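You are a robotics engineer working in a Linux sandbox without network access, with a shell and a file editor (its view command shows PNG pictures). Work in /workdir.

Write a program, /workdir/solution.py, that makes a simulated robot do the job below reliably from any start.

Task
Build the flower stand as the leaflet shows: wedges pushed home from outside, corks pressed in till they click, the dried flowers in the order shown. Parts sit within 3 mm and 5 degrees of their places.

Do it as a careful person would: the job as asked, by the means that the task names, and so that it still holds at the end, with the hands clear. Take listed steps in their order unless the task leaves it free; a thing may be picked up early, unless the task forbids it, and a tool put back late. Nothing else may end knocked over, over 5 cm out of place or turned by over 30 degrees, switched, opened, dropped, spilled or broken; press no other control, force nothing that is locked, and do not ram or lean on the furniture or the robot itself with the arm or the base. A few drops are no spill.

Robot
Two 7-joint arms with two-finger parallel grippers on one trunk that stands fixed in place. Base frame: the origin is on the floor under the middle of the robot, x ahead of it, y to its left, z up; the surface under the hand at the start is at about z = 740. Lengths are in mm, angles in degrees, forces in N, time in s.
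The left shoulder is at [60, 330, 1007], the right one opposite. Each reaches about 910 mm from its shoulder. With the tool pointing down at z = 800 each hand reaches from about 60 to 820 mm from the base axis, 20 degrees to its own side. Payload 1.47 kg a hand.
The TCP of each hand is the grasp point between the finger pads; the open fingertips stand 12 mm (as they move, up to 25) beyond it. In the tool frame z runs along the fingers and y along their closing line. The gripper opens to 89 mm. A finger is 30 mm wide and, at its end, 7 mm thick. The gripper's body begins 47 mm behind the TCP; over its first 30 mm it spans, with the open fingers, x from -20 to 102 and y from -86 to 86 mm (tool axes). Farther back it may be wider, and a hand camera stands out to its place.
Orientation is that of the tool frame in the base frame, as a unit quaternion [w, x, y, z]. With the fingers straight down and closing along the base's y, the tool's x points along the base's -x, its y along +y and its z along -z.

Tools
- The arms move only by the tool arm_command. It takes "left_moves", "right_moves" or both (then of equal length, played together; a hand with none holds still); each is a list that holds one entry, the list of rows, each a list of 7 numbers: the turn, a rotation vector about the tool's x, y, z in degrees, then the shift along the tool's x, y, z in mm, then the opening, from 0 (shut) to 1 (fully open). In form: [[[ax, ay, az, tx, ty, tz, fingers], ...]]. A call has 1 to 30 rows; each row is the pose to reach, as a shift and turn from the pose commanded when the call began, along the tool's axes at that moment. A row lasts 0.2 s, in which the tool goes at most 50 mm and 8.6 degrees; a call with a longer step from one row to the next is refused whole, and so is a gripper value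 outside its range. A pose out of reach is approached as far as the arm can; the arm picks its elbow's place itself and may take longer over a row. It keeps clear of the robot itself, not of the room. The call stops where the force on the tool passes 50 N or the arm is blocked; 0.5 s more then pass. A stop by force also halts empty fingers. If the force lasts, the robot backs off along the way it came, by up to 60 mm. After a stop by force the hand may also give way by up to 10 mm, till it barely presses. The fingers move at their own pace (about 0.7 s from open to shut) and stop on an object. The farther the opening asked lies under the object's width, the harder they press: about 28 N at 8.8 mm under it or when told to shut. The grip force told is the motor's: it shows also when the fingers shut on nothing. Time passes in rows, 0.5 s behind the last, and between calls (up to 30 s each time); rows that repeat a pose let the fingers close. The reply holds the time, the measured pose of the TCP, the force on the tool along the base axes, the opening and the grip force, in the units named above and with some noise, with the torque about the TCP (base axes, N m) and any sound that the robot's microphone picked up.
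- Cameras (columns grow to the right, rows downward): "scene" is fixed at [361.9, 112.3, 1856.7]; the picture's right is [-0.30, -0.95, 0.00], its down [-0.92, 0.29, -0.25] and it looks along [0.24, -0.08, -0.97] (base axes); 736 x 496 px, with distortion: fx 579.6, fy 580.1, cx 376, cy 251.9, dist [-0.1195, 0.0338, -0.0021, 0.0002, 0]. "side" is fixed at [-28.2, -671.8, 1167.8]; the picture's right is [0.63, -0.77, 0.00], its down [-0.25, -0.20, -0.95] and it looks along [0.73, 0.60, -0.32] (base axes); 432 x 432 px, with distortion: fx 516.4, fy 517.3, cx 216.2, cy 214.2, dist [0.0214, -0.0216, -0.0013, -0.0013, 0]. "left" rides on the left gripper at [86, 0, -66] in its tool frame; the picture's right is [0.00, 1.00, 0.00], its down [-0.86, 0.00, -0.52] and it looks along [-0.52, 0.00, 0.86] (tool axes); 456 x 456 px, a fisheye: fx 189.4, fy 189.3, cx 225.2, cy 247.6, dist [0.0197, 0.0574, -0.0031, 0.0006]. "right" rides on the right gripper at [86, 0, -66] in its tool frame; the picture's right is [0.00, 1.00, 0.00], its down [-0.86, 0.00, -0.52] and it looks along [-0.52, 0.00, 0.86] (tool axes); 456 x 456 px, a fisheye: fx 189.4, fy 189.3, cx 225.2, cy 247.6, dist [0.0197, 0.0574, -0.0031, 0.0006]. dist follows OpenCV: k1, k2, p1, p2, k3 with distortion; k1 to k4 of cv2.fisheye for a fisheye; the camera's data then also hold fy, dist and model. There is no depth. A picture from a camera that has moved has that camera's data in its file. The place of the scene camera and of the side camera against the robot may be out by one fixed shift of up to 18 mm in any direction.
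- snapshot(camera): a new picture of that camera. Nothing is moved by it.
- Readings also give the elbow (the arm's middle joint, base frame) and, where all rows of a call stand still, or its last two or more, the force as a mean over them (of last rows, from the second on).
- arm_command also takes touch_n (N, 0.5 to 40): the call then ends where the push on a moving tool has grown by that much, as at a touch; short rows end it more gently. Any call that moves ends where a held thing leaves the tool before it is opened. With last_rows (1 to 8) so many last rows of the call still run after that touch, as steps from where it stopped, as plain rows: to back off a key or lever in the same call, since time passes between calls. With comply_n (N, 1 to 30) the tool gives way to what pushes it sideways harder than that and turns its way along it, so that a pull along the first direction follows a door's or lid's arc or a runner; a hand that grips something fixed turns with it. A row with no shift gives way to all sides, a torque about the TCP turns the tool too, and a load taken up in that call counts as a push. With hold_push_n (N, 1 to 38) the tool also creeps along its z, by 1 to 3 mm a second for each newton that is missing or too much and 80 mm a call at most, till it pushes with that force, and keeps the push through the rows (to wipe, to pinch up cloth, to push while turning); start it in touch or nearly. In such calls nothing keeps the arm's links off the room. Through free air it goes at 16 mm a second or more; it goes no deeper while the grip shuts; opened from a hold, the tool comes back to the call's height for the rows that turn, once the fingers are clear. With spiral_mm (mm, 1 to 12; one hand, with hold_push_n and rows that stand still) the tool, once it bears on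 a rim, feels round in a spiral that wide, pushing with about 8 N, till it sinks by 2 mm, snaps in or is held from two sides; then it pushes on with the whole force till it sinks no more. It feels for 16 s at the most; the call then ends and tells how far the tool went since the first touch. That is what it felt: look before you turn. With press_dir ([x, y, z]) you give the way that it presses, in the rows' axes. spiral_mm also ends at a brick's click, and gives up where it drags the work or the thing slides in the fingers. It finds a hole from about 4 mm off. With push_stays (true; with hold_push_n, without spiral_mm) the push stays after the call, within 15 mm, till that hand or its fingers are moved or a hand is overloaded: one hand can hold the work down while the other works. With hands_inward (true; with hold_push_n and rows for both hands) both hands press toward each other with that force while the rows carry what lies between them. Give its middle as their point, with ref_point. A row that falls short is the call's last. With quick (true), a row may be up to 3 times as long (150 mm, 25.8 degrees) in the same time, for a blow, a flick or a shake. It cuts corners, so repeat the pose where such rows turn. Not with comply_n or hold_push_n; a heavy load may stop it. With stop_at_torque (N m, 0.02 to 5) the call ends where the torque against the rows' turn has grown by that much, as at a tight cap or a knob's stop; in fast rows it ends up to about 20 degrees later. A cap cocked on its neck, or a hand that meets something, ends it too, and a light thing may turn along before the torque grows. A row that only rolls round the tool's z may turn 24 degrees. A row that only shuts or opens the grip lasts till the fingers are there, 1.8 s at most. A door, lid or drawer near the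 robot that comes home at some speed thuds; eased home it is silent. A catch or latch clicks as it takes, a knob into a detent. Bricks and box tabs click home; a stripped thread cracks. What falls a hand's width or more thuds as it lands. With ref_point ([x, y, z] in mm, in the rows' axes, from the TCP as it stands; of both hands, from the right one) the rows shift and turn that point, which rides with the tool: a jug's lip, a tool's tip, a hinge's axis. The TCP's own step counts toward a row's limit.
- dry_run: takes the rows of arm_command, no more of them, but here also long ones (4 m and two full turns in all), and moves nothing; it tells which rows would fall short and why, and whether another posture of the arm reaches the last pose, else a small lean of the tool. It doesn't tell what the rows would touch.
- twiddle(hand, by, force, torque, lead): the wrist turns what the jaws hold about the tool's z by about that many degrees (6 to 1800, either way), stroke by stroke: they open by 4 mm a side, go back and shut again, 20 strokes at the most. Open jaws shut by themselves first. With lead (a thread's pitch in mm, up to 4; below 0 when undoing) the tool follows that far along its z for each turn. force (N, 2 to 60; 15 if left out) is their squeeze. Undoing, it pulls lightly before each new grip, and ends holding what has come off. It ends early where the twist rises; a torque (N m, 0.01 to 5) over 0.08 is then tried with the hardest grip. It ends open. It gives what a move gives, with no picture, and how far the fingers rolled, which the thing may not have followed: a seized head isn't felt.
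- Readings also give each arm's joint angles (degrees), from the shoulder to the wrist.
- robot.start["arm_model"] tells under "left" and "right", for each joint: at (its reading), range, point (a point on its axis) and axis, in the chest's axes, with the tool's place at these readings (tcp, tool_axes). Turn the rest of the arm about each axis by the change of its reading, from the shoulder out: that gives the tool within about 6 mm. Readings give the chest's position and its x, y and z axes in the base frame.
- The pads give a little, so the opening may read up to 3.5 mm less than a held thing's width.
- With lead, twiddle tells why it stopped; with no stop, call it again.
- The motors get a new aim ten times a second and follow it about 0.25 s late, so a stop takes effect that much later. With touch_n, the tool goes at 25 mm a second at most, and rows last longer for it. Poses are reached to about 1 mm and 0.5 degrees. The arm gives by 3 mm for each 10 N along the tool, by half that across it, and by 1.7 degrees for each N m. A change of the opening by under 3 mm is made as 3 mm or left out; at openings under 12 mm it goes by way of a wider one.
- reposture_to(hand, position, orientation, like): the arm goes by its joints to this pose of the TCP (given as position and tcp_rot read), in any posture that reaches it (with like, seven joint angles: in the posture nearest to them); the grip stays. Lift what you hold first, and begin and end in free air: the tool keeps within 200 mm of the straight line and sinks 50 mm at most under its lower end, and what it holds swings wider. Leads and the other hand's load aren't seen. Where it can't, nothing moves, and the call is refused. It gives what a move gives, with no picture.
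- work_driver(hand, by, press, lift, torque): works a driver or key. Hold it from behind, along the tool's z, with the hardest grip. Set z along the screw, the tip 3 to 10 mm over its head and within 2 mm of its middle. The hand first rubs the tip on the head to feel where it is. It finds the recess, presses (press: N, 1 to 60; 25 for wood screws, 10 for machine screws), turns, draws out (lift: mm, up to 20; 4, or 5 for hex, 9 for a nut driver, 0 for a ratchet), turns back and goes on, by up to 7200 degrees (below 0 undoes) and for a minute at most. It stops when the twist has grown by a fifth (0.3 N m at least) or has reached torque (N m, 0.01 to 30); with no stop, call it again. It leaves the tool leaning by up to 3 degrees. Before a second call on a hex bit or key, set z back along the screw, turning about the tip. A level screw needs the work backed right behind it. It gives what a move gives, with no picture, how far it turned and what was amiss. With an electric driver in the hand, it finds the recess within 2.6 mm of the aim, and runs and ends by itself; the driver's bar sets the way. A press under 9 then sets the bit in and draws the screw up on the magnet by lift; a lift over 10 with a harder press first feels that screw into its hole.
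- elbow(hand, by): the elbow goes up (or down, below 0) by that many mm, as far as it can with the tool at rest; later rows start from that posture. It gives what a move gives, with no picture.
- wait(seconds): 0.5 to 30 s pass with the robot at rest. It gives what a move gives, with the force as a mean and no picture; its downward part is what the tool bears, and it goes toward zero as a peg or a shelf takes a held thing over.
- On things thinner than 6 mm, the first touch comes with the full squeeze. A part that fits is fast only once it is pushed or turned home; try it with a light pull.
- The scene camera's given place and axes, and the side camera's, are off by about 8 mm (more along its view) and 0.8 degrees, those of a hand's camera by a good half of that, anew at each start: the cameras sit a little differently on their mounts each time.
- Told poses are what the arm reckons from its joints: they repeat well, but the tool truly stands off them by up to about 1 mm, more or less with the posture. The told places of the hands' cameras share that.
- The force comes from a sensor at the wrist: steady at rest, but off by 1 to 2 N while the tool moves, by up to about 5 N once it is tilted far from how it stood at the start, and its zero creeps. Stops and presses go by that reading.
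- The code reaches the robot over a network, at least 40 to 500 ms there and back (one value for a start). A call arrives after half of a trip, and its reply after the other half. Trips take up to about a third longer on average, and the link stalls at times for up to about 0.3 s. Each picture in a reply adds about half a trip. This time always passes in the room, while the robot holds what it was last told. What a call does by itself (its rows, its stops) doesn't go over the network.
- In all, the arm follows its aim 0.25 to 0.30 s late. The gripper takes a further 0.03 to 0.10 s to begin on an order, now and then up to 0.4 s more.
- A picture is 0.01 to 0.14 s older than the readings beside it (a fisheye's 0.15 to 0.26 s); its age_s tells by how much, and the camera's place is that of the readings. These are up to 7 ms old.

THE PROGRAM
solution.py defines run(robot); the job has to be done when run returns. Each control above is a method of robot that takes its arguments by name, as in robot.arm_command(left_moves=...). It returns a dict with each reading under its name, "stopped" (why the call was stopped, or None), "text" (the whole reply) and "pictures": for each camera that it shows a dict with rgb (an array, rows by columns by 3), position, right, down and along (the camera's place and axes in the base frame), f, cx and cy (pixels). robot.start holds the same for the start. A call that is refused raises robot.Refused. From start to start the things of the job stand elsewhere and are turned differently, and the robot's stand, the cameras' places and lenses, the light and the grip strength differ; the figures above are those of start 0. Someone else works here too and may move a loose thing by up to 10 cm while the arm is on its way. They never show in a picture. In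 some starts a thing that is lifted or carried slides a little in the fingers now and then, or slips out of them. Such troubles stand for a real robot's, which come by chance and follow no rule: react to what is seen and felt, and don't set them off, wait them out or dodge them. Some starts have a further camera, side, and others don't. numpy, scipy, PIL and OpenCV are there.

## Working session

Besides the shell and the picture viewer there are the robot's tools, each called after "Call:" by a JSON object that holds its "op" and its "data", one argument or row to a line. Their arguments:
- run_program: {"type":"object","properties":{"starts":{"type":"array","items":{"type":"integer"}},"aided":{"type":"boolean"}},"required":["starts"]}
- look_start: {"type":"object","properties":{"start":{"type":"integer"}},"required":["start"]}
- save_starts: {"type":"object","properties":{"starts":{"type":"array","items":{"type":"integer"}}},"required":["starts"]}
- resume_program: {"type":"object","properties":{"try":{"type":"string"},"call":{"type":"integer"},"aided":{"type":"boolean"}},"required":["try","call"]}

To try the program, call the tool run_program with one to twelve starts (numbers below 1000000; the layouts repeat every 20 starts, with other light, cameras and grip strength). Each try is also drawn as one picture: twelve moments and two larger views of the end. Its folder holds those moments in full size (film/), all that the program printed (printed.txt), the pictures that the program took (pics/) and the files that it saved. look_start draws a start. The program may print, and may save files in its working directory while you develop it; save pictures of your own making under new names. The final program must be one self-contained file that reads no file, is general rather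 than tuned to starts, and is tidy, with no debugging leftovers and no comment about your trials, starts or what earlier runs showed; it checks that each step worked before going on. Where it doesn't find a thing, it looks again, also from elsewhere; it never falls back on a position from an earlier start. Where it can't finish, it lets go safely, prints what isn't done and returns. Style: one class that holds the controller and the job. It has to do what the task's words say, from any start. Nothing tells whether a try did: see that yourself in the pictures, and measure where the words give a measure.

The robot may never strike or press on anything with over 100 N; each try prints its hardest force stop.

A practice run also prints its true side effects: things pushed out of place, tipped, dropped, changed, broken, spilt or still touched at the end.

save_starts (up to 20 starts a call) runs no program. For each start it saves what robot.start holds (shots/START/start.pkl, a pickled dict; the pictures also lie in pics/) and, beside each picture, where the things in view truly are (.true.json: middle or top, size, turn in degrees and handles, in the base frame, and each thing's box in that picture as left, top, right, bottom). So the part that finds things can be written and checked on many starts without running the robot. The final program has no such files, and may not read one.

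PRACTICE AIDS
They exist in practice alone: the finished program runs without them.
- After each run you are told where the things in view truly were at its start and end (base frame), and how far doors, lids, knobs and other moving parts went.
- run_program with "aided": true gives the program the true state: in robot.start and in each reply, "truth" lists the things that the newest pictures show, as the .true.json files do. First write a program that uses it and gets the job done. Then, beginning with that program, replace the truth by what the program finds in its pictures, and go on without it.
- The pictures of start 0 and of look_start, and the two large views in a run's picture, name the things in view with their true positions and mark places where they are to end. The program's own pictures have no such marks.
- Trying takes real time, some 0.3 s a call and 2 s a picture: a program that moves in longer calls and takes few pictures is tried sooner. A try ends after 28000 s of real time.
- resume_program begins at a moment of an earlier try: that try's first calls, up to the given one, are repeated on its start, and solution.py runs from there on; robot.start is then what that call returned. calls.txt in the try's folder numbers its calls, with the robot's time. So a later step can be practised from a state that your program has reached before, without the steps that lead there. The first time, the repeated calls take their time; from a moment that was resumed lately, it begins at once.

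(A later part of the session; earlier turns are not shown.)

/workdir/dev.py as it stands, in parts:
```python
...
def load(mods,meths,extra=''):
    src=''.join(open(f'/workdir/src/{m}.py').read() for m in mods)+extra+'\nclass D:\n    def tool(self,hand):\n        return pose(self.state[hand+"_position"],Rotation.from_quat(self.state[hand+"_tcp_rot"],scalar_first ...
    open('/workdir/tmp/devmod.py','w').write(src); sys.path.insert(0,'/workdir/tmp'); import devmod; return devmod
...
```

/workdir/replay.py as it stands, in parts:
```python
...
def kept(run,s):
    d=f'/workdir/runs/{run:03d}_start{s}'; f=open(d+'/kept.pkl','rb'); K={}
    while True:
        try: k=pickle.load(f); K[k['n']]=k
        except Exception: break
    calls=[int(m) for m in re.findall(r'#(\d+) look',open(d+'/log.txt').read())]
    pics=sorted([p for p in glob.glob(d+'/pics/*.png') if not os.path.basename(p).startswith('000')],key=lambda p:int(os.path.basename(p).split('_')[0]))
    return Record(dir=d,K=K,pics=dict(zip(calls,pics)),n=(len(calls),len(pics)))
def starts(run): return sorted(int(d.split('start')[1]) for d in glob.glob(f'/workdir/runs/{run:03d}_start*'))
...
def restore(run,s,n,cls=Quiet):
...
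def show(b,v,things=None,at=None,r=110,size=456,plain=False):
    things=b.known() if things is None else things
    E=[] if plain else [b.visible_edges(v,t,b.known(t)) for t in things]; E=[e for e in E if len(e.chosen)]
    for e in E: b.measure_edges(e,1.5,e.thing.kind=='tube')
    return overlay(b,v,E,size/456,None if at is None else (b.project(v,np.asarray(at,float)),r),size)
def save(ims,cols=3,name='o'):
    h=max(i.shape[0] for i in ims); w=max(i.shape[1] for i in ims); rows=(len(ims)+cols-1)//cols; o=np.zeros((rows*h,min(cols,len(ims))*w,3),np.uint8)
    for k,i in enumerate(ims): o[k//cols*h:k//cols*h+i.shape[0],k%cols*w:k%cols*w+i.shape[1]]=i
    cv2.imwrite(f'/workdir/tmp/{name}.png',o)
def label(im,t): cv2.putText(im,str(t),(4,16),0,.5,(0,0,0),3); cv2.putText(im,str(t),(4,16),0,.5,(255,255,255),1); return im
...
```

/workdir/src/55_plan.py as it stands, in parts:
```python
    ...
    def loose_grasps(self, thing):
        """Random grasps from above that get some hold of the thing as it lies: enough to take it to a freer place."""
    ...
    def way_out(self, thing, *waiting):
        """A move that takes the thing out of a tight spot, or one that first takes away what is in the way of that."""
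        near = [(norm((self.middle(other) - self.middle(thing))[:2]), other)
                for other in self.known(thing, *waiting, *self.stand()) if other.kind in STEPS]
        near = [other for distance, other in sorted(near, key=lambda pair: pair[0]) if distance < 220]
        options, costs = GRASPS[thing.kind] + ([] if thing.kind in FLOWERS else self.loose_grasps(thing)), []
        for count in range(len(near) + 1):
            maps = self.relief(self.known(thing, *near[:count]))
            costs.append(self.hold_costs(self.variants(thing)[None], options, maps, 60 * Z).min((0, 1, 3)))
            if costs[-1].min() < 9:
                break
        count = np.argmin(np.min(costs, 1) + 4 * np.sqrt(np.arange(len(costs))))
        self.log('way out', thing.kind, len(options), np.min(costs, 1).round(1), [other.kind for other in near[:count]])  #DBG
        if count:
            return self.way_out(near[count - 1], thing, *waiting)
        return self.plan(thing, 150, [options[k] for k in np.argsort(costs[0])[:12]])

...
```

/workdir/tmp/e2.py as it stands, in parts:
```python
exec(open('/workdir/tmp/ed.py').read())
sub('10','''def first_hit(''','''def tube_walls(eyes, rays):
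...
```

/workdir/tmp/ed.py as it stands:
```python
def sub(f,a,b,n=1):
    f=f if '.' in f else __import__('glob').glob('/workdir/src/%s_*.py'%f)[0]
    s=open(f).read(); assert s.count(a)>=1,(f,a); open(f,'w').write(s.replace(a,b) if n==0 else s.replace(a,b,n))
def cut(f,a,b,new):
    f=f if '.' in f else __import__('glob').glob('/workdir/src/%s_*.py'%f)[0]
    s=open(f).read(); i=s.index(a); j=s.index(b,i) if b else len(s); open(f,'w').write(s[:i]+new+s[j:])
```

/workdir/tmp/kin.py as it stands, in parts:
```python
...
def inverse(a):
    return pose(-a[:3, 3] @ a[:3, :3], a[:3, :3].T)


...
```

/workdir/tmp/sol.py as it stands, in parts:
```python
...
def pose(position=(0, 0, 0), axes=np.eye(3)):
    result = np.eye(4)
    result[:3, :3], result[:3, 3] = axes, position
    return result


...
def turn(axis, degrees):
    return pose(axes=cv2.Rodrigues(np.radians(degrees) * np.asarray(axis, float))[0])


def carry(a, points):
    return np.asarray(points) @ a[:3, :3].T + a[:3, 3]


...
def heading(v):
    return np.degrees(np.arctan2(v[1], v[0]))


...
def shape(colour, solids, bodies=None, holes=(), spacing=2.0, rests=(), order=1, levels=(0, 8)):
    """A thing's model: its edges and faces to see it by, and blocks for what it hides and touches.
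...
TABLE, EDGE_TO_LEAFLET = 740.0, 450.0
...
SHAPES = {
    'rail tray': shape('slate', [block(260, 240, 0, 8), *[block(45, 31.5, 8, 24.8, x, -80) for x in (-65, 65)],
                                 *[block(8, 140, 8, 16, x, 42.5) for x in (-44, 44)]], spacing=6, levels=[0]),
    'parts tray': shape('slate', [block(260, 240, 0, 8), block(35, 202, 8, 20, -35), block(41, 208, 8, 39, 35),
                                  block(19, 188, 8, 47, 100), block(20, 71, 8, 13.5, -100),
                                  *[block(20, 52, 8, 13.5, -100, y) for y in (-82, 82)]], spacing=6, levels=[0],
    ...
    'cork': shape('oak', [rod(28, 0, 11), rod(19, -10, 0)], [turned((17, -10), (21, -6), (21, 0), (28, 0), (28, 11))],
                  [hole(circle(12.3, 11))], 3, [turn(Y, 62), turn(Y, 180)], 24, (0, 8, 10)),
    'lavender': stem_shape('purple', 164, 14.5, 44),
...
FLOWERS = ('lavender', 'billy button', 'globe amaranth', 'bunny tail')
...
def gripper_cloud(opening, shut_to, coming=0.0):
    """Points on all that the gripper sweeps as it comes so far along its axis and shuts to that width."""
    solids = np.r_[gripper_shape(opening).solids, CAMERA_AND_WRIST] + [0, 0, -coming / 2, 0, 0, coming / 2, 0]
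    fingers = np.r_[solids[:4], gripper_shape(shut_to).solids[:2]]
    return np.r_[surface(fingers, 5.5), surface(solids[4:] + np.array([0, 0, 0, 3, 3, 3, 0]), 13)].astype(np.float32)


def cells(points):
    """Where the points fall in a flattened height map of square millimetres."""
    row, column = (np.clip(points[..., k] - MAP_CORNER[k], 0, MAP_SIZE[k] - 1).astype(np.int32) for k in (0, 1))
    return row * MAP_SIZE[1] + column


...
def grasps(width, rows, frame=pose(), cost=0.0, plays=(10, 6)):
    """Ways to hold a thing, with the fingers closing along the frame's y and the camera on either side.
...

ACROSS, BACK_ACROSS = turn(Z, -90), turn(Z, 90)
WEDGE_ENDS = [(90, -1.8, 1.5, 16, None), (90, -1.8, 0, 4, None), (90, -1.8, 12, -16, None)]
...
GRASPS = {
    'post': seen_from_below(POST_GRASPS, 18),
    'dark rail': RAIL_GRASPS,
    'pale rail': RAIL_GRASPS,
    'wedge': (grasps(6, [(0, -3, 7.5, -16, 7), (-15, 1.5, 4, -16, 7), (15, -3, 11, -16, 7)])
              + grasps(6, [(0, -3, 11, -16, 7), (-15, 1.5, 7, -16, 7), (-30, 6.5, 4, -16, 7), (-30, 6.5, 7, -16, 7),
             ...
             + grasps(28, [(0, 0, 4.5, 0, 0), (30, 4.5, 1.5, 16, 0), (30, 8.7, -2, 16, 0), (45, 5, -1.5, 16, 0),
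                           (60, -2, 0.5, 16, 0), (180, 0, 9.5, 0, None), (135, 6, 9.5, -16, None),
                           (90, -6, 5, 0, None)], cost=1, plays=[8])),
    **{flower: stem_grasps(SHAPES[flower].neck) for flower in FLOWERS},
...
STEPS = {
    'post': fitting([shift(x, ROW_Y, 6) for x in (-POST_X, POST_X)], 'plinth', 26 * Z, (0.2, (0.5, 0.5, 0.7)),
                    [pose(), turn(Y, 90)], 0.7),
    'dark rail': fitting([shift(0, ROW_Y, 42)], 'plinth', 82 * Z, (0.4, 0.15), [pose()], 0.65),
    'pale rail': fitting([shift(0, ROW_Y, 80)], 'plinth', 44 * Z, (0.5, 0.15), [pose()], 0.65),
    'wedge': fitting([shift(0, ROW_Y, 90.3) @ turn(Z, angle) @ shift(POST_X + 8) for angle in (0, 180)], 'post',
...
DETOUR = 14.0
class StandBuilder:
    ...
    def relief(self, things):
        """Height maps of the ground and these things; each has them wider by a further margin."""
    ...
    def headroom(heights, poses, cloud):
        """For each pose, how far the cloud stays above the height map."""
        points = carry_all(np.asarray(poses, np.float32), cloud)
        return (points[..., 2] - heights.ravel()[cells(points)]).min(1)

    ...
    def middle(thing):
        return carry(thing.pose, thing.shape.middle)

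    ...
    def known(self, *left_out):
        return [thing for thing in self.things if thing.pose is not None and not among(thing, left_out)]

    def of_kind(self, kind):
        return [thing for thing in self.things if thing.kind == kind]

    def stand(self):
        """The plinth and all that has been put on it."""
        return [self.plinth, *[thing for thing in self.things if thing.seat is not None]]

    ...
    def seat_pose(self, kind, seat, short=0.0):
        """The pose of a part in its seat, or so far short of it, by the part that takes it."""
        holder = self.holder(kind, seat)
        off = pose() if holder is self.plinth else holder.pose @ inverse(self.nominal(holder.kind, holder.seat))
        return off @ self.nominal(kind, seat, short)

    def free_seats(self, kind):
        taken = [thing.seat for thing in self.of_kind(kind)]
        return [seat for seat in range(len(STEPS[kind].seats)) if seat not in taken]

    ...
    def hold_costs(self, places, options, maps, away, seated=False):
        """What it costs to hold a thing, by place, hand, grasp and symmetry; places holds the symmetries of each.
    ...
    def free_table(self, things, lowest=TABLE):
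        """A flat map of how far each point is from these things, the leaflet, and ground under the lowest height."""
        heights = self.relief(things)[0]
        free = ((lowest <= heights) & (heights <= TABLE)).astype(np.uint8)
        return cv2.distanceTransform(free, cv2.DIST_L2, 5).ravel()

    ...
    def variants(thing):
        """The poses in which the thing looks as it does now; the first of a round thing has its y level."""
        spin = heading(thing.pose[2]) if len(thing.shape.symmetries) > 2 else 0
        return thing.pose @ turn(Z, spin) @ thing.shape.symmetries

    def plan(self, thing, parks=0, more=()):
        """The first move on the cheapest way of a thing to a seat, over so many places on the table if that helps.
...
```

View /workdir/tmp/o.png

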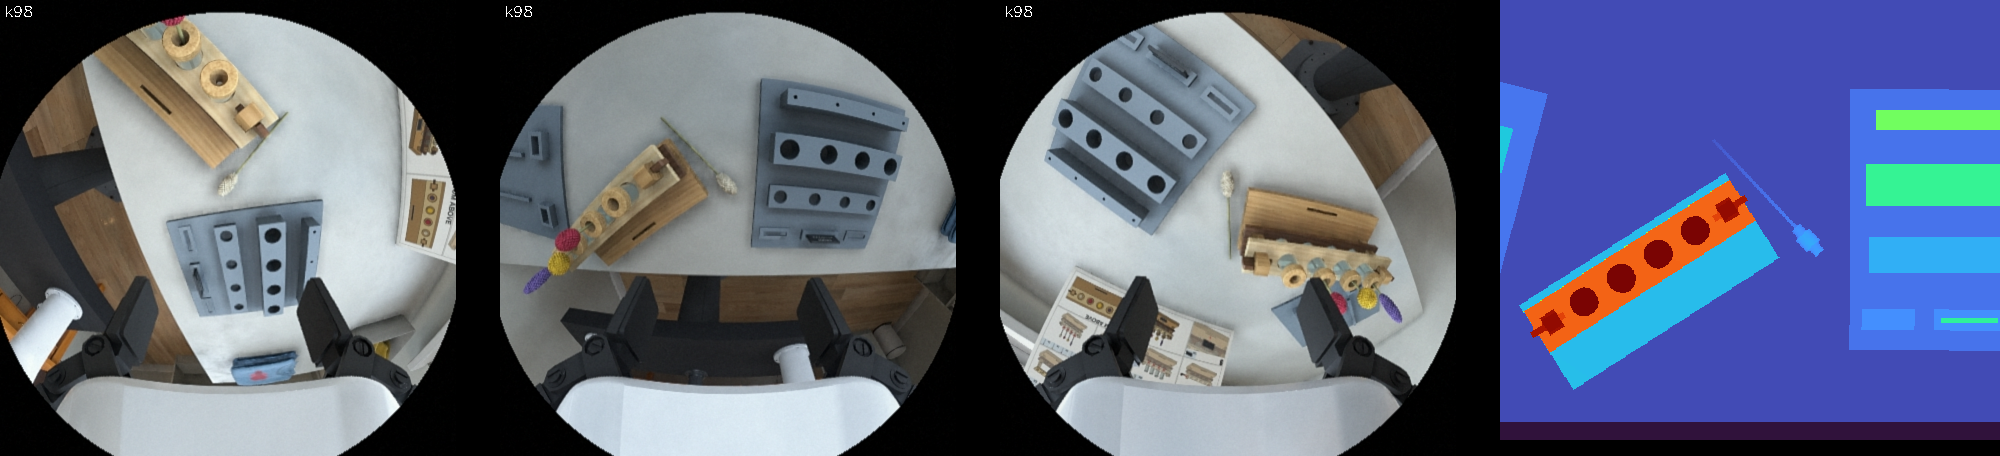

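```bash
cd /workdir && cat > tmp/e3.py <<'EOF'
exec(open('/workdir/tmp/ed.py').read())
sub('17','''ACROSS, BACK_ACROSS =''','''def leaning_grasps(flower):
    """Grasps all along the stalk of a lying flower, which keep the fingers off its head and off the table."""
    slope = flower.rests[1][2, 2]
    rows = [(tilt, -0.3 - slope * z, z, -16 if tilt <= 90 else 16, None) for tilt in range(30, 151, 15)
            for z in np.arange(flower.neck - (33 - tilt / 3 if tilt <= 90 else 32), 10, -12)]
    return grasps(3, rows, cost=2, plays=[10])


ACROSS, BACK_ACROSS =''')
sub('55','''        options, costs = GRASPS[thing.kind] + ([] if thing.kind in FLOWERS else self.loose_grasps(thing)), []
''','''        loose = leaning_grasps(thing.shape) if thing.kind in FLOWERS else self.loose_grasps(thing)
        options, costs = GRASPS[thing.kind] + loose, []
''')
EOF
python3 tmp/e3.py; sed -n 18,32p src/55_plan.py; cat > tmp/t10.py <<'EOF'
from replay import *
import time
b,views,k=restore(12,96,98); f=b.of_kind('bunny tail')[0]; f.pose=pickle.load(open('tmp/bunny.pkl','rb')); f.level=True; b.verbose=True
t=time.time(); m=b.way_out(f); print(m.cost,m.hand,time.time()-t); print((m.pose@m.grasp.pose).round(2), m.grasp.pose.round(1))
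EOF
./py tmp/t10.py
```

```text
                if len(near):
                    farther, strain = self.postures(hand, way[near], joints)
                    costs[near] += np.where(self.arm_room(heights, hand, farther) > 8, 0.3 * strain, np.inf)
        return costs

    def hold_costs(self, places, options, maps, away, seated=False):
        """What it costs to hold a thing, by place, hand, grasp and symmetry; places holds the symmetries of each.

        The hand has to come and go both along its own axis and by the shift away, which is in the thing's frame at
        a seat and else in the base frame.
        """
        shorts = [pose(unit(away) * (grasp.short or 0) * seated) for grasp in options]
        tools = places[:, None] @ np.array([short @ grasp.pose for short, grasp in zip(shorts, options)])[:, None]
        lifted = tools.copy()
        lifted[..., :3, 3] += places[:, None, :, :3, :3] @ away if seated else away
way out bunny tail 152 [5.9] []
29.81175232706179 left 3.989950180053711
[[  0.54   0.69   0.48 602.36]
 [  0.51  -0.73   0.46 -86.59]
 [  0.66   0.    -0.75 770.15]
 [  0.     0.     0.     1.  ]] [[  0.7   0.   -0.7  22.2]
 [  0.   -1.    0.    0. ]
 [ -0.7  -0.   -0.7 108. ]
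 [  0.    0.    0.    1. ]]
```

```bash
cd /workdir && cat > tmp/t11.py <<'EOF'
"""how often can a part that lies near the stand not be got at?"""
from replay import *
import time
kinds=sys.argv[1].split(','); N=int(sys.argv[2]); rng=np.random.default_rng(len(sys.argv[1])); out=[]
pool=[]
for s in starts(12):
    for n,k in kept(12,s).K.items():
        if k['tag']=='sight' and k['load']:
            kind=k['things'][k['load']['thing']]['kind']
            if kind in kinds or kind in FLOWERS and 'flower' in kinds: pool.append((s,n))
for i in rng.permutation(len(pool))[:N]:
    s,n=pool[i]; b,views,k=restore(12,s,n); t=b.load.thing; seat=b.middle(t); b.load=None
    tray=b.of_kind('parts tray')[0]; H=b.relief(b.known(t))[0].ravel(); stand=b.free_table(b.stand(),0)
    for _ in range(5000):
        c=seat+rng.random()*(b.middle(tray)-seat)+rng.normal(size=3)*40
        rest=t.shape.rests[rng.integers(1,len(t.shape.rests))]
        P=pose((c[0],c[1],0))@turn(Z,rng.uniform(0,360))@rest@pose(-t.shape.middle)
        P[2,3]+=TABLE-carry(P,t.shape.corners)[:,2].min(); pts=carry(P,t.shape.cloud)
        if (H[cells(pts)]==TABLE).all() and stand[cells(pts)].min()<35: break
    else: continue
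    t.pose,t.level,t.clear=P,True,True; t0=time.time()
    m=b.plan(t,250); c1=m.cost; c2=np.nan
    if c1>3*DETOUR: m2=b.way_out(t); c2=m2.cost
    loc=carry(inverse(b.plinth.pose),b.middle(t))
    print(s,n,t.kind,'at',loc.round(),'gap %.0f'%stand[cells(pts)].min(),'plan %.0f out %.0f'%(c1,c2),'STUCK'*bool(c1==np.inf and c2==np.inf),'%.0fs'%(time.time()-t0),flush=True)
    out.append((s,n,t.kind,P,c1,c2))
pickle.dump(out,open('tmp/stuck_%s.pkl'%kinds[0],'wb'))
EOF
(./py tmp/t11.py flower 40 > tmp/s1.txt; ./py tmp/t11.py wedge,sign 25 >> tmp/s1.txt) & (./py tmp/t11.py tube 35 > tmp/s2.txt;  ./py tmp/t11.py cork 30 >> tmp/s2.txt); wait; for k in lavender billy globe bunny wedge sign tube cork; do echo $k $(cat tmp/s1.txt tmp/s2.txt | grep -c " $k") stuck $(cat tmp/s1.txt tmp/s2.txt | grep " $k" | grep -c STUCK); done; grep -h STUCK tmp/s1.txt tmp/s2.txt
```

```text
Still running in the background as job /tmp/bash_jobs.1000/3b114026dea2 (pid 5160).
```

```bash
cd /workdir && W=190 ./lg.py 12 92 880 1800 q | grep -v "^ sight\|laid out\|survey plinth" | cut -c1-190 | head -120
```

```text
895 k64 slid 0.36 0.39 [-0.1 -0.2 -0.2] [-0. 1.4 0.]
899 lowered cork left 5.3 [0. 0. 0.]
902 k65 sight 0.53 0.51 moved 0.2 plin 0.70/112 pale 0.67/156 dark 0.38/41 post 0.53/50 post 0.39/58 tube 0.35/40 tube 0.32/40 tube 0.10/10 tube 0.30/39 cork 0.50/55 wedg 0.34/47 wedg 0.30/3
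 check cork 0.50/0.83
904 k66 sight 0.51 0.49 moved 0.4 plin 0.70/103 pale 0.65/148 dark 0.37/41 post 0.52/52 post 0.43/65 tube 0.25/40 tube 0.31/40 tube 0.19/11 tube 0.34/39 cork 0.45/51 wedg 0.33/51 wedg 0.27/3
 check cork 0.45/0.81
914 pressed 38 True
 PLAN cork right seat 1 cost 1.1 grasp 6 [521. -258. 758.]
922 k67 confirm cork edges 0.67 fill 0.77 moved 1.0
 confirm cork (520.4 -259.3 758.5) y-51 t0L
933 k68 slid 0.42 0.45 [0.5 0. 0.3] [-0. 1.2 -0.]
937 lowered cork left 5.0 [0. 0. 0.]
939 k69 sight 0.57 0.56 moved 0.5 plin 0.57/107 pale 0.70/177 dark 0.41/69 post 0.47/56 post 0.46/38 tube 0.31/40 tube 0.37/40 tube 0.26/13 tube 0.23/19 cork 0.61/60 cork 0.58/44 wedg 0.33/1
 check cork 0.61/0.86
942 k70 sight 0.56 0.54 moved 0.2 plin 0.57/130 pale 0.69/192 dark 0.51/73 post 0.51/83 post 0.46/54 tube 0.30/40 tube 0.36/40 tube 0.21/14 tube 0.20/16 cork 0.46/59 cork 0.52/46 wedg 0.42/2
 check cork 0.46/0.86
951 pressed 27 True
 PLAN cork right seat 0 cost 1.4 grasp 2 [450. -271. 750.]
958 k71 confirm cork edges 0.22 fill 0.54 moved 0.6
 confirm cork (449.9 -270.9 750.5) y-89 t0L
 SETBACK the cork is not where it was
973 k72 tray parts tray [0.58] [-0.3 -0.1 -0.]
 search cork 276 180 [450.8 -270.3 750.5] fill 0.82 edges 0.22 True
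 search cork 96 45 [494.7 -188.3 852.8] fill -0.01 edges 0.30 False
 search cork 51 24 [475.1 -188.8 871.6] fill -0.45 edges 0.30 False
 search cork 27 9 [477.1 -190.5 855.8] fill -0.28 edges 0.39 False
 search cork 18 6 [524.8 -173.6 881.4] fill -0.30 edges 0.28 False
 inspect cork LOST
 PLAN cork right seat 0 cost 3.3 grasp 4 [590. -479. 760.]
986 k73 confirm cork edges 0.67 fill 0.81 moved 0.2
 confirm cork (589.7 -478.9 760.5) y19 t0L
1003 k74 slid 0.45 0.47 [-0.3 1.1 1.1] [0. 5.3 0.]
1007 lowered cork left 5.9 [0. 0. 0.]
1009 k75 sight 0.66 0.64 moved 0.6 plin 0.81/89 pale 0.68/86 dark 0.22/16 post 0.57/30 tube 0.23/5 cork 0.47/34 cork 0.54/30 wedg 0.43/31
 check cork 0.47/0.84
1013 k76 sight 0.56 0.54 moved 0.8 plin 0.71/103 pale 0.62/119 dark 0.50/47 post 0.45/57 post 0.41/18 tube 0.30/35 tube 0.32/18 tube 0.27/21 tube 0.16/12 cork 0.53/60 cork 0.51/32 cork 0.53/
 check cork 0.53/0.85
1022 pressed 27 True
1068 k77 search cork 621 147 [450.4 -271. 750.5] fill 0.75 edges 0.35 True
 search cork 474 204 [876. -233.8 762.6] fill 0.94 edges 0.17 True
 search cork 270 146 [871.1 -211.5 766.2] fill 0.93 edges 0.22 False
 search cork 124 71 [871.2 -146.2 778.1] fill 0.91 edges 0.22 False
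 search cork 53 31 [868.5 -242.6 775.] fill 0.96 edges 0.19 False
 PLAN cork right seat 2 cost 2.1 grasp 9 [450. -271. 750.]
1075 k78 confirm cork edges 0.23 fill 0.55 moved 0.8
 confirm cork (450.3 -271.8 750.5) y-125 t0L
 SETBACK the cork is not where it was
1095 k79 tray parts tray [0.61] [-0.3 0. -0.]
 search cork 211 183 [453.7 -270.4 752.6] fill 0.83 edges 0.22 True
 search cork 28 6 [510.2 -255.8 814.5] fill -0.29 edges 0.20 False
 search cork 22 6 [559.9 -232.8 810.8] fill 0.68 edges 0.60 False
 inspect cork (559.9 -232.8 810.8) y103 t2
1114 k80 tray parts tray [0.5] [-0.5 -0.2 -0.]
 search cork 451 223 [447.4 -273. 752.6] fill 0.88 edges 0.28 True
 search cork 228 80 [668. -190. 858.9] fill 0.54 edges 0.55 False
 inspect cork (668.0 -190.0 858.9) y-118 t15
1130 k81 tray parts tray [0.62] [-0.6 0.2 -0.]
 search cork 180 59 [814.9 -191.3 798.3] fill 0.96 edges 0.21 False
 search cork 121 24 [799.2 -178.2 805.4] fill 0.91 edges 0.22 False
 search cork 97 15 [700.5 -337.3 834.7] fill 0.16 edges 0.08 False
 search cork 82 16 [614.6 -176.6 888.7] fill -3.03 edges 0.17 False
 search cork 66 12 [739.2 -59.2 834.9] fill 0.48 edges 0.17 False
 inspect cork LOST
1176 k82 search cork 674 145 [450. -270.6 750.5] fill 0.73 edges 0.37 True
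 search cork 529 215 [872.2 -234.4 760.5] fill 0.95 edges 0.17 True
 search cork 314 190 [872.3 -234.3 760.5] fill 0.95 edges 0.18 True
 search cork 124 90 [877.2 -145. 769.3] fill 0.95 edges 0.29 False
 search cork 34 19 [872.6 -146.6 772.6] fill 0.94 edges 0.28 False
 PLAN cork right seat 2 cost 2.2 grasp 2 [450. -271. 750.]
1184 k83 confirm cork edges 0.23 fill 0.70 moved 2.0
 confirm cork (451.0 -272.3 750.5) y-43 t0L
 SETBACK the cork is not where it was
1201 k84 tray parts tray [0.57] [-0.2 -0.2 -0.]
 search cork 306 182 [453.9 -270.2 752.6] fill 0.84 edges 0.22 True
 search cork 124 40 [480.1 -191.1 854.8] fill -0.13 edges 0.39 False
 search cork 84 29 [503.6 -188.3 850.7] fill 0.23 edges 0.35 False
 search cork 55 14 [526.5 -179.1 879.9] fill -0.52 edges 0.29 False
 search cork 41 9 [495.5 -153.9 861.8] fill -0.58 edges 0.32 False
 inspect cork (503.6 -188.3 850.7) y162 t2
1217 k85 search cork 222 190 [447.8 -269.1 752.6] fill 0.79 edges 0.31 True
 search cork 32 13 [654. -184.5 850.7] fill 0.93 edges 0.20 False
 search cork 19 12 [433. -253.1 811.8] fill 0.02 edges 0.17 False
 search cork 7 7 [429.4 -247.4 806.4] fill -0.14 edges 0.13 False
 inspect cork (447.8 -269.1 752.6) y-34 t62L
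1238 k86 tray parts tray [0.54] [0. -0.1 -0.]
 search cork 212 194 [451.1 -269.6 750.5] fill 0.87 edges 0.22 True
 search cork 18 12 [511.7 -261.8 842.8] fill -1.20 edges 0.25 False
 search cork 6 3 [550.6 -192.2 857.] fill -2.66 edges 0.11 False
 search cork 3 1 [394. -299.9 820.4] fill -1.12 edges 0.17 False
 search cork 2 1 [578. -262.1 832.3] fill -0.28 edges 0.21 False
 inspect cork LOST
1282 k87 search cork 332 152 [450.2 -270.9 750.5] fill 0.74 edges 0.37 True
 search cork 180 84 [864.2 -193.3 778.4] fill 0.96 edges 0.18 False
 search cork 96 60 [870.9 -165.7 779.3] fill 0.96 edges 0.18 False
 search cork 36 30 [866.2 -166.4 782.4] fill 0.96 edges 0.17 False
 search cork 6 5 [884.9 51.3 771.8] fill 0.93 edges 0.20 False
 PLAN cork right seat 2 cost 2.8 grasp 6 [450. -271. 750.]
1290 k88 confirm cork edges 0.16 fill 0.45 moved 0.5
 confirm cork (450.1 -271.4 750.5) y-102 t0L
 SETBACK the cork is not where it was
1304 k89 tray parts tray [0.58] [-0.2 -0.4 -0.]
 search cork 275 177 [450.8 -270.6 750.5] fill 0.78 edges 0.24 True
 search cork 98 38 [499.3 -188.3 851.5] fill 0.13 edges 0.39 False
 search cork 60 26 [480.3 -182. 873.4] fill -0.61 edges 0.23 False
 search cork 34 10 [474.7 -191.3 860.4] fill -0.37 edges 0.19 False
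 search cork 24 5 [537.2 -380.1 867.5] fill -0.60 edges 0.21 False
 inspect cork (499.3 -188.3 851.5) y15 t3
1320 k90 search cork 212 189 [451.2 -270.4 750.5] fill 0.82 edges 0.26 True
 search cork 23 14 [430.7 -222.8 834.8] fill -0.13 edges 0.10 False
 search cork 9 6 [618.2 -106.1 857.2] fill -0.17 edges 0.34 False
 search cork 3 2 [640.1 -155.4 858.4] fill 0.21 edges 0.17 False
 inspect cork (451.2 -270.4 750.5) y-44 t0L
 PLAN cork right seat 2 cost 2.0 grasp 8 [451. -270. 750.]
1325 k91 confirm cork edges 0.19 fill 0.62 moved 1.3
 confirm cork (450.3 -271.3 750.5) y103 t0L
 SETBACK the cork is not where it was
1344 k92 tray parts tray [0.58] [-0.3 -0.4 -0.]
 search cork 244 187 [453.4 -271. 754.4] fill 0.93 edges 0.52 False
 inspect cork (453.4 -271.0 754.4) y-135 t88
 way out cork 463 [3.2] []
```

```bash
cd /workdir && cat > tmp/t12.py <<'EOF'
from replay import *
ims=[]
for n in (72,92):
    b,views,k=restore(12,92,n)
    print([(t['centre'],t['tilt'],t['size']) for t in views[0].truth if 'cork' in t['name']])
    for v in views: ims.append(label(show(b,v,at=(451,-271,752),r=60,size=330,plain=True),'k%d'%n))
for n in (71,):
    b,views,k=restore(12,92,n)
    for v in views: ims.append(label(show(b,v,at=(451,-271,752),r=60,size=330),'k%d'%n))
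save(ims,4)
EOF
./py tmp/t12.py;  W=190 ./lg.py 12 92 1344 1800 q | grep -v "^ sight\|laid out\|survey plinth\|tray parts" | cut -c1-190 | head -70; grep -n "cork" runs/012_start92/log.txt | grep -v "sight\|search\|check" | head -12 | cut -c1-220
```

```text
[]
[]
 search cork 244 187 [453.4 -271. 754.4] fill 0.93 edges 0.52 False
 inspect cork (453.4 -271.0 754.4) y-135 t88
 way out cork 463 [3.2] []
 PLAN cork left seat None cost 64.9 grasp 24 loose [453. -271. 754.] park [571. 413. 754.]
1379 k93 confirm cork edges 0.63 fill 0.72 moved 1.1
 confirm cork (454.2 -271.2 755.1) y-5 t89
1410 k94 search cork 213 199 [570.2 412. 754.7] fill 0.90 edges 0.44 False
 inspect cork (570.2 412.0 754.7) y86 t91
 way out cork 526 [1.3] []
 PLAN cork left seat None cost 63.6 grasp 24 loose [570. 412. 755.] park [748. 381. 754.]
1428 k95 confirm cork edges 0.52 fill 0.77 moved 0.9
 confirm cork (569.4 412.4 754.9) y119 t91
1457 k96 search cork 251 206 [747. 380.8 755.1] fill 0.94 edges 0.50 False
 inspect cork (747.0 380.8 755.1) y-158 t91
 way out cork 494 [1.6] []
 PLAN cork left seat None cost 64.5 grasp 24 loose [747. 381. 755.] park [771. 345. 754.]
1474 k97 confirm cork edges 0.51 fill 0.74 moved 0.2
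 confirm cork (747.1 380.6 755.2) y-109 t90
1508 k98 search cork 311 210 [771.3 341.1 754.9] fill 0.96 edges 0.45 False
 inspect cork (771.3 341.1 754.9) y13 t87
 way out cork 485 [1.7] []
 PLAN cork left seat None cost 64.5 grasp 24 loose [771. 341. 755.] park [714. 433. 754.]
1526 k99 confirm cork edges 0.50 fill 0.82 moved 0.1
 confirm cork (771.3 341.1 754.9) y16 t87
1556 k100 search cork 221 211 [714.1 432.8 754.9] fill 0.97 edges 0.52 False
 inspect cork (714.1 432.8 754.9) y23 t90
 way out cork 489 [1.2] []
 PLAN cork left seat None cost 64.0 grasp 22 [714. 433. 755.] park [664. 376. 754.]
1582 k101 confirm cork edges 0.51 fill 0.80 moved 0.3
 confirm cork (713.8 432.9 754.9) y-64 t90
1618 k102 tray rail tray [0.67] [-0.4 -0.4 -0.]
 search cork 279 187 [664.6 376.6 754.9] fill 0.92 edges 0.51 False
 inspect cork (664.6 376.6 754.9) y-137 t88
 way out cork 493 [1.4] []
 PLAN cork left seat None cost 63.5 grasp 24 loose [665. 377. 755.] park [686. 397. 754.]
1635 k103 confirm cork edges 0.55 fill 0.75 moved 0.5
 confirm cork (664.1 376.7 754.8) y-122 t88
1662 k104 search cork 186 175 [685.9 397.8 754.9] fill 0.92 edges 0.49 False
 inspect cork (685.9 397.8 754.9) y-74 t89
 way out cork 502 [1.1] []
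 PLAN cork left seat None cost 62.6 grasp 22 [686. 398. 755.] park [696. 370. 754.]
1683 k105 confirm cork edges 0.52 fill 0.74 moved 0.4
 confirm cork (686.2 397.7 755.0) y-72 t89
1713 k106 tray rail tray [0.52] [0.4 0.5 -0.]
 search cork 239 195 [697.1 370.1 754.9] fill 0.91 edges 0.44 False
 inspect cork (697.1 370.1 754.9) y-101 t87
 way out cork 486 [1.6] []
 PLAN cork left seat None cost 64.2 grasp 24 loose [697. 370. 755.] park [624. 397. 754.]
1732 k107 confirm cork edges 0.52 fill 0.59 moved 0.2
 confirm cork (697.2 369.9 754.8) y-99 t87
1760 k108 tray rail tray [0.64] [-0.4 -0. -0.]
 search cork 200 196 [624.6 396.5 754.7] fill 0.92 edges 0.44 False
 inspect cork (624.6 396.5 754.7) y152 t89
 SETBACK debug time limit
1766 END cpu 293
74:  36.4   survey plinth (661.2 -113.1 750.9) y167 t0L ERR[0.2 -0.1 -0.1 y0 t0] | pale rail (614.9 202.5 761.3) y2 t0L ERR[0.9 0.5 0.3 y-1 t0] | dark rail (611.2 287.5 761.4) y2 t0L ERR[0.2 0.5 0.4 y-1 t0] | rail tray (
678: 868.3 PLAN cork right seat 3 cost 1.3 grasp 2  [ 565. -399.  760.] 
682: 879.4 confirm cork edges 0.70 fill 0.76 moved 0.7
683: 879.4   confirm cork (565.3 -398.6 760.5) y-9 t0L
696: 899.3 lowered cork left 5.3 [0. 0. 0.]
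715: 914.5 PLAN cork right seat 1 cost 1.1 grasp 6  [ 521. -258.  758.] 
719: 922.0 confirm cork edges 0.67 fill 0.77 moved 1.0
720: 922.0   confirm cork (520.4 -259.3 758.5) y-51 t0L
732: 936.6 lowered cork left 5.0 [0. 0. 0.]
750: 950.9 PLAN cork right seat 0 cost 1.4 grasp 2  [ 450. -271.  750.] 
754: 957.9 confirm cork edges 0.22 fill 0.54 moved 0.6
755: 957.9   confirm cork (449.9 -270.9 750.5) y-89 t0L
```

View /workdir/tmp/o.png

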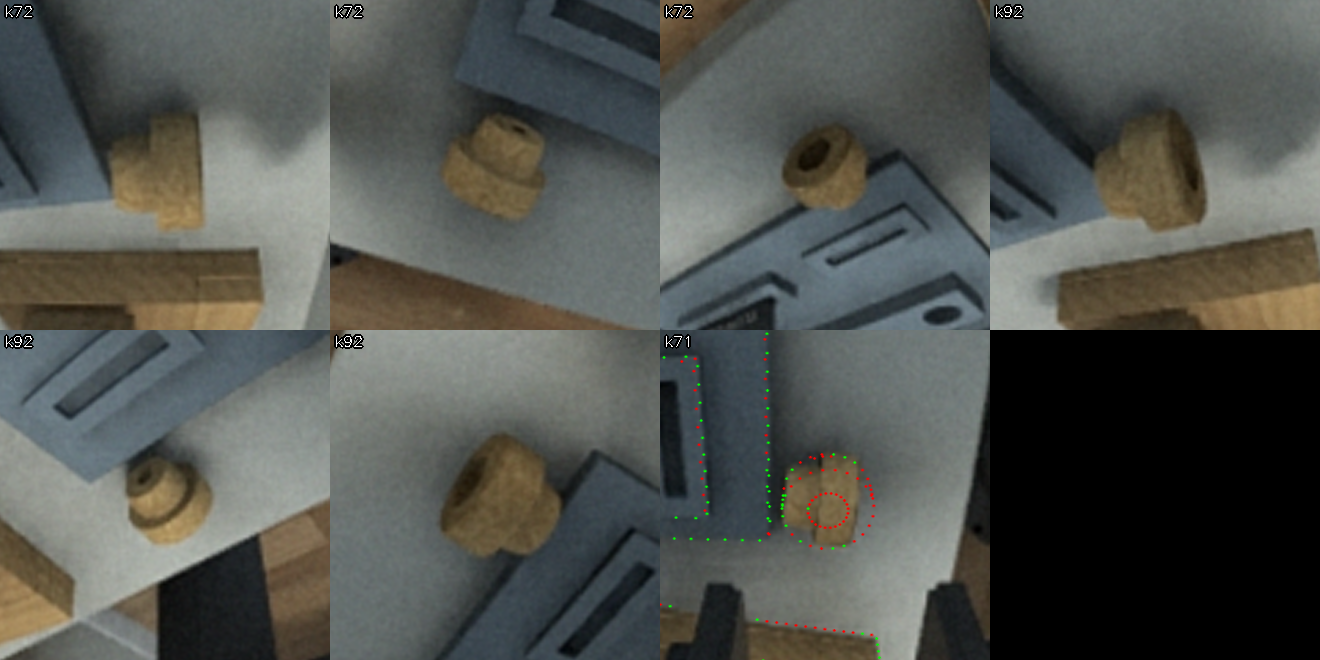

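```bash
cd /workdir && cat > tmp/t13.py <<'EOF'
from replay import *
b,views,k=restore(12,92,95); b.verbose=True
t=[t for t in b.of_kind('cork') if t.seat is None][0]; print(t.pose.round(2), b.plinth.pose[:3,3].round(), heading(b.plinth.pose[:,0]), b.free_seats('cork'))
maps=b.relief(b.known(t)); G=GRASPS['cork']
src=b.hold_costs(b.variants(t)[None],G,maps,60*Z)[0]; print('source',src.min(2).round(1))
goals=np.array([b.seat_pose('cork',s)@t.shape.symmetries for s in b.free_seats('cork')])
st=b.hold_costs(goals,G,maps,STEPS['cork'].entry,True); print('seat',st.min((0,3)).round(1))
for parks in (0,250):
    m=b.plan(t,parks); print(m.cost,m.hand,m.seat,[g is m.grasp for g in G].index(True), None if m.seat is not None else m.place.round(1))
EOF
./py tmp/t13.py; cat tmp/s1.txt tmp/s2.txt | wc -l
```

```text
[[ -0.     0.88  -0.48 570.48]
 [  0.01   0.48   0.88 411.56]
 [  1.     0.    -0.01 754.74]
 [  0.     0.     0.     1.  ]] [496. -85. 740.] -99.29036777894592 [2]
source [[inf inf inf inf inf inf inf inf inf inf inf inf inf inf inf inf inf inf inf inf inf inf 1.6 0.9]
 [inf inf inf inf inf inf inf inf inf inf inf inf inf inf inf inf inf inf inf inf inf inf inf inf]]
seat [[0.9 1.6 0.9 1.7 1.2 1.9 1.5 2.3 1.4 1.4 1.4 1.8 2.6 3.  5.2 5.3 2.9 3.9 inf inf inf inf inf inf]
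 [1.  1.7 1.  1.7 1.6 2.3 1.4 2.2 1.5 1.5 2.1 1.6 3.3 2.8 5.6 5.2 3.3 3.6 inf inf inf inf inf inf]]
inf left 2 0 None
inf left 2 0 None
105
```

```bash
cd /workdir && cat > tmp/t14.py <<'EOF'
"""is there a way to a seat from every pose of rest on the free table?"""
from replay import *
import time
rng=np.random.default_rng(1)
RESTS={'post':{'up':pose(),'face':turn(Y,90),'edge':turn(X,90),'edge97':turn(X,98)},'wedge':{'up':pose(),'f+':turn(X,90),'f-':turn(X,-90),'18':turn(Y,18),'-18':turn(Y,-18),'over':turn(X,180)@turn(Y,-28),'head':turn(Y,90)},
 'tube':{'up':pose(),'lie':turn(Y,90),'down':turn(Y,180)},'cork':{'up':pose(),'62':turn(Y,62),'90':turn(Y,90),'down':turn(Y,180)},'sign':{'up':pose(),'f+':turn(X,90),'f-':turn(X,-90)},
 'pale rail':{'up':pose(),'edge':turn(X,90)},'lavender':{'lie':SHAPES['lavender'].rests[1]},'billy button':{'lie':SHAPES['billy button'].rests[1]}}
for kind in sys.argv[1].split(','):
    pool=[(s,n) for s in starts(12) for n,k in kept(12,s).K.items() if k['tag']=='sight' and k['load'] and k['things'][k['load']['thing']]['kind']==kind]
    for name,rest in RESTS[kind].items():
        out=[]; t0=time.time()
        for i in rng.permutation(len(pool))[:int(sys.argv[2])]:
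            b,views,k=restore(12,*pool[i]); t=b.load.thing; b.load=None; free=b.free_table(b.known(t))
            for _ in range(5000):
                P=pose((rng.uniform(b.edge+60,750),rng.uniform(-400,400),0))@turn(Z,rng.uniform(0,360))@rest@pose(-t.shape.middle)
                P[2,3]+=TABLE-carry(P,t.shape.corners)[:,2].min()
                if free[cells(carry(P,t.shape.cloud))].min()>45: break
            t.pose,t.level,t.clear=P,True,True
            out.append(min(b.plan(t,0).cost,b.plan(t,250).cost))
        print(kind,name,np.round(out),'%.0fs'%(time.time()-t0),flush=True)
EOF
cat tmp/s1.txt tmp/s2.txt | wc -l; sleep 200; for k in lavender billy globe bunny wedge sign tube cork; do echo $k $(cat tmp/s1.txt tmp/s2.txt | grep -c " $k") stuck $(cat tmp/s1.txt tmp/s2.txt | grep " $k" | grep -c STUCK); done; grep -h STUCK tmp/s1.txt tmp/s2.txt
```

```text
107
lavender 10 stuck 0
billy 10 stuck 1
globe 15 stuck 3
bunny 5 stuck 0
wedge 21 stuck 3
sign 4 stuck 0
tube 35 stuck 2
cork 23 stuck 0
91 79 globe amaranth at [126. -67.  10.] gap 6 plan inf out inf STUCK 0s
91 78 globe amaranth at [127. -66.  11.] gap 4 plan inf out inf STUCK 1s
84 78 billy button at [152.  47.  12.] gap 2 plan inf out inf STUCK 0s
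89 95 globe amaranth at [ 67. -64.  10.] gap 4 plan inf out inf STUCK 0s
86 22 wedge at [-153.   27.   15.] gap 25 plan inf out inf STUCK 4s
90 23 wedge at [151.   0.   3.] gap 10 plan inf out inf STUCK 5s
91 29 wedge at [-101.   59.   15.] gap 4 plan inf out inf STUCK 1s
91 40 tube at [-22.  65.  23.] gap 1 plan inf out inf STUCK 6s
87 48 tube at [58. 82. 13.] gap 18 plan inf out inf STUCK 3s
```

```bash
cd /workdir && cat > tmp/e4.py <<'EOF'
exec(open('/workdir/tmp/ed.py').read())
sub('12',"3, [turn(Y, 62), turn(Y, 180)], 24, (0, 8, 10)),","3, [turn(Y, tilt) for tilt in (62, 90, 180)], 24, (0, 8, 10)),")
sub('17','''                           (60, -2, 0.5, 16, 0), (180, 0, 9.5, 0, None), (135, 6, 9.5, -16, None),
                           (90, -6, 5, 0, None)], cost=1, plays=[8])),''','''                           (60, -2, 0.5, 16, 0), (45, 10.5, -11, 16, 0), (60, 3.5, -9, 16, 0), (75, -3, -7, 16, 0),
                           (90, -6, 5, 0, None), (180, 0, 9.5, 0, None), (135, 10.5, 9.5, -16, None),
                           (150, 14.5, 9.5, -16, None)], cost=1, plays=[8])),''')
EOF
python3 tmp/e4.py; cat tmp/s2.txt | tail -3; ./py tmp/t14.py cork,tube,lavender 5 > tmp/g1.txt & ./py tmp/t14.py "post,wedge,sign,pale rail" 4 > tmp/g2.txt; wait; cat tmp/g1.txt tmp/g2.txt
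```

```text
89 75 cork at [31. 80. 13.] gap 15 plan 4 out nan  10s
96 69 cork at [ 8. 84. 13.] gap 20 plan 5 out nan  11s
82 53 cork at [-55.  65.  13.] gap 1 plan inf out 31  8s
cork up [1. 1. 2. 1. 1.] 117s
cork 62 [8. 4. 4. 5. 6.] 57s
cork 90 [20. 29. 19.  8. 25.] 57s
cork down [30. 26. 26. 45. 30.] 69s
tube up [1. 1. 1. 1. 1.] 114s
tube lie [19. 21. 22. 20. 20.] 66s
tube down [22. 40. 37. 22. 37.] 66s
lavender lie [26. inf inf inf inf] 3s
post up [0. 1. 2. 1.] 98s
post face [22.  4. 12.  4.] 58s
post edge [ 5.  4. inf 21.] 36s
post edge97 [26. 22. inf 23.] 30s
wedge up [2. 3. 2. 3.] 23s
wedge f+ [23. 37. 22. 39.] 21s
wedge f- [25. 25. inf 23.] 15s
wedge 18 [4. 3. 6. 3.] 24s
wedge -18 [4. 3. 3. 4.] 28s
wedge over [inf inf inf inf] 1s
wedge head [inf inf inf inf] 1s
sign up [1. 3. 8. 9.] 21s
sign f+ [inf 36. inf 35.] 8s
sign f- [31. 30. 31. 13.] 16s
pale rail up [2. 2. 2. 3.] 15s
pale rail edge [inf inf inf inf] 2s
```

```bash
cd /workdir && cat > tmp/t15.py <<'EOF'
from replay import *
rng=np.random.default_rng(1)
kind=sys.argv[1]; rest=eval(sys.argv[2])
pool=[(s,n) for s in starts(12) for n,k in kept(12,s).K.items() if k['tag']=='sight' and k['load'] and k['things'][k['load']['thing']]['kind']==kind]
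for i in rng.permutation(len(pool))[:int(sys.argv[3])]:
    b,views,k=restore(12,*pool[i]); t=b.load.thing; b.load=None; free=b.free_table(b.known(t))
    for _ in range(5000):
        P=pose((rng.uniform(b.edge+60,750),rng.uniform(-400,400),0))@turn(Z,rng.uniform(0,360))@rest@pose(-t.shape.middle)
        P[2,3]+=TABLE-carry(P,t.shape.corners)[:,2].min()
        if free[cells(carry(P,t.shape.cloud))].min()>45: break
    t.pose,t.level,t.clear=P,True,True
    maps=b.relief(b.known(t)); G=GRASPS[kind]
    src=b.hold_costs(b.variants(t)[None],G,maps,60*Z)[0]; print(pool[i],b.middle(t).round(),'source',src.min((0,2)).round(0))
    goals=np.array([b.seat_pose(kind,s)@t.shape.symmetries for s in b.free_seats(kind)])
    st=b.hold_costs(goals,G,maps,STEPS[kind].entry,True); print('   seat',st.min((0,1,3)).round(0))
    print('   plan',b.plan(t,250).cost,'out',b.way_out(t).cost)
    if kind in FLOWERS: print([round(float(b.headroom(maps[0],b.variants(t)[:1]@turn(Z,180)@g.pose,gripper_cloud(g.opening,g.width,60))[0]),1) for g in G])
EOF
./py tmp/t15.py lavender "SHAPES['lavender'].rests[1]" 4
```

```text
(84, 73) [744. 369. 747.] source [inf inf inf inf  2.  3.  2.  3. inf inf]
   seat [ 3.  3.  2.  2.  4.  4. inf inf inf inf]
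   plan 5.98218288160948 out 6.008765204569169
[-343.7, -343.7, -346.6, -346.6, -350.2, -350.2, -352.4, -352.4, -353.8, -353.8]
(91, 71) [743. 100. 747.] source [inf inf inf inf inf inf inf inf inf inf]
   seat [ 3.  3.  2.  2.  4.  4. inf inf inf inf]
   plan inf out 25.16043806043633
[-343.7, -343.7, -346.6, -346.6, -350.2, -350.2, -352.4, -352.4, -353.8, -353.8]
(140, 72) [740. 117. 747.] source [inf inf inf inf  3.  5.  2.  5. inf inf]
   seat [ 4.  4.  2.  3.  5.  5. inf inf inf inf]
   plan 7.64518416324211 out 7.672331711215373
[-343.7, -343.7, -346.6, -346.6, -350.2, -350.2, -352.4, -352.4, -353.8, -353.8]
(140, 70) [739. 117. 747.] source [inf inf inf inf inf inf inf inf inf inf]
   seat [ 4.  4.  2.  3.  5.  5. inf inf inf inf]
   plan inf out 25.630171935727688
[-343.7, -343.7, -346.6, -346.6, -350.2, -350.2, -352.4, -352.4, -353.8, -353.8]
```

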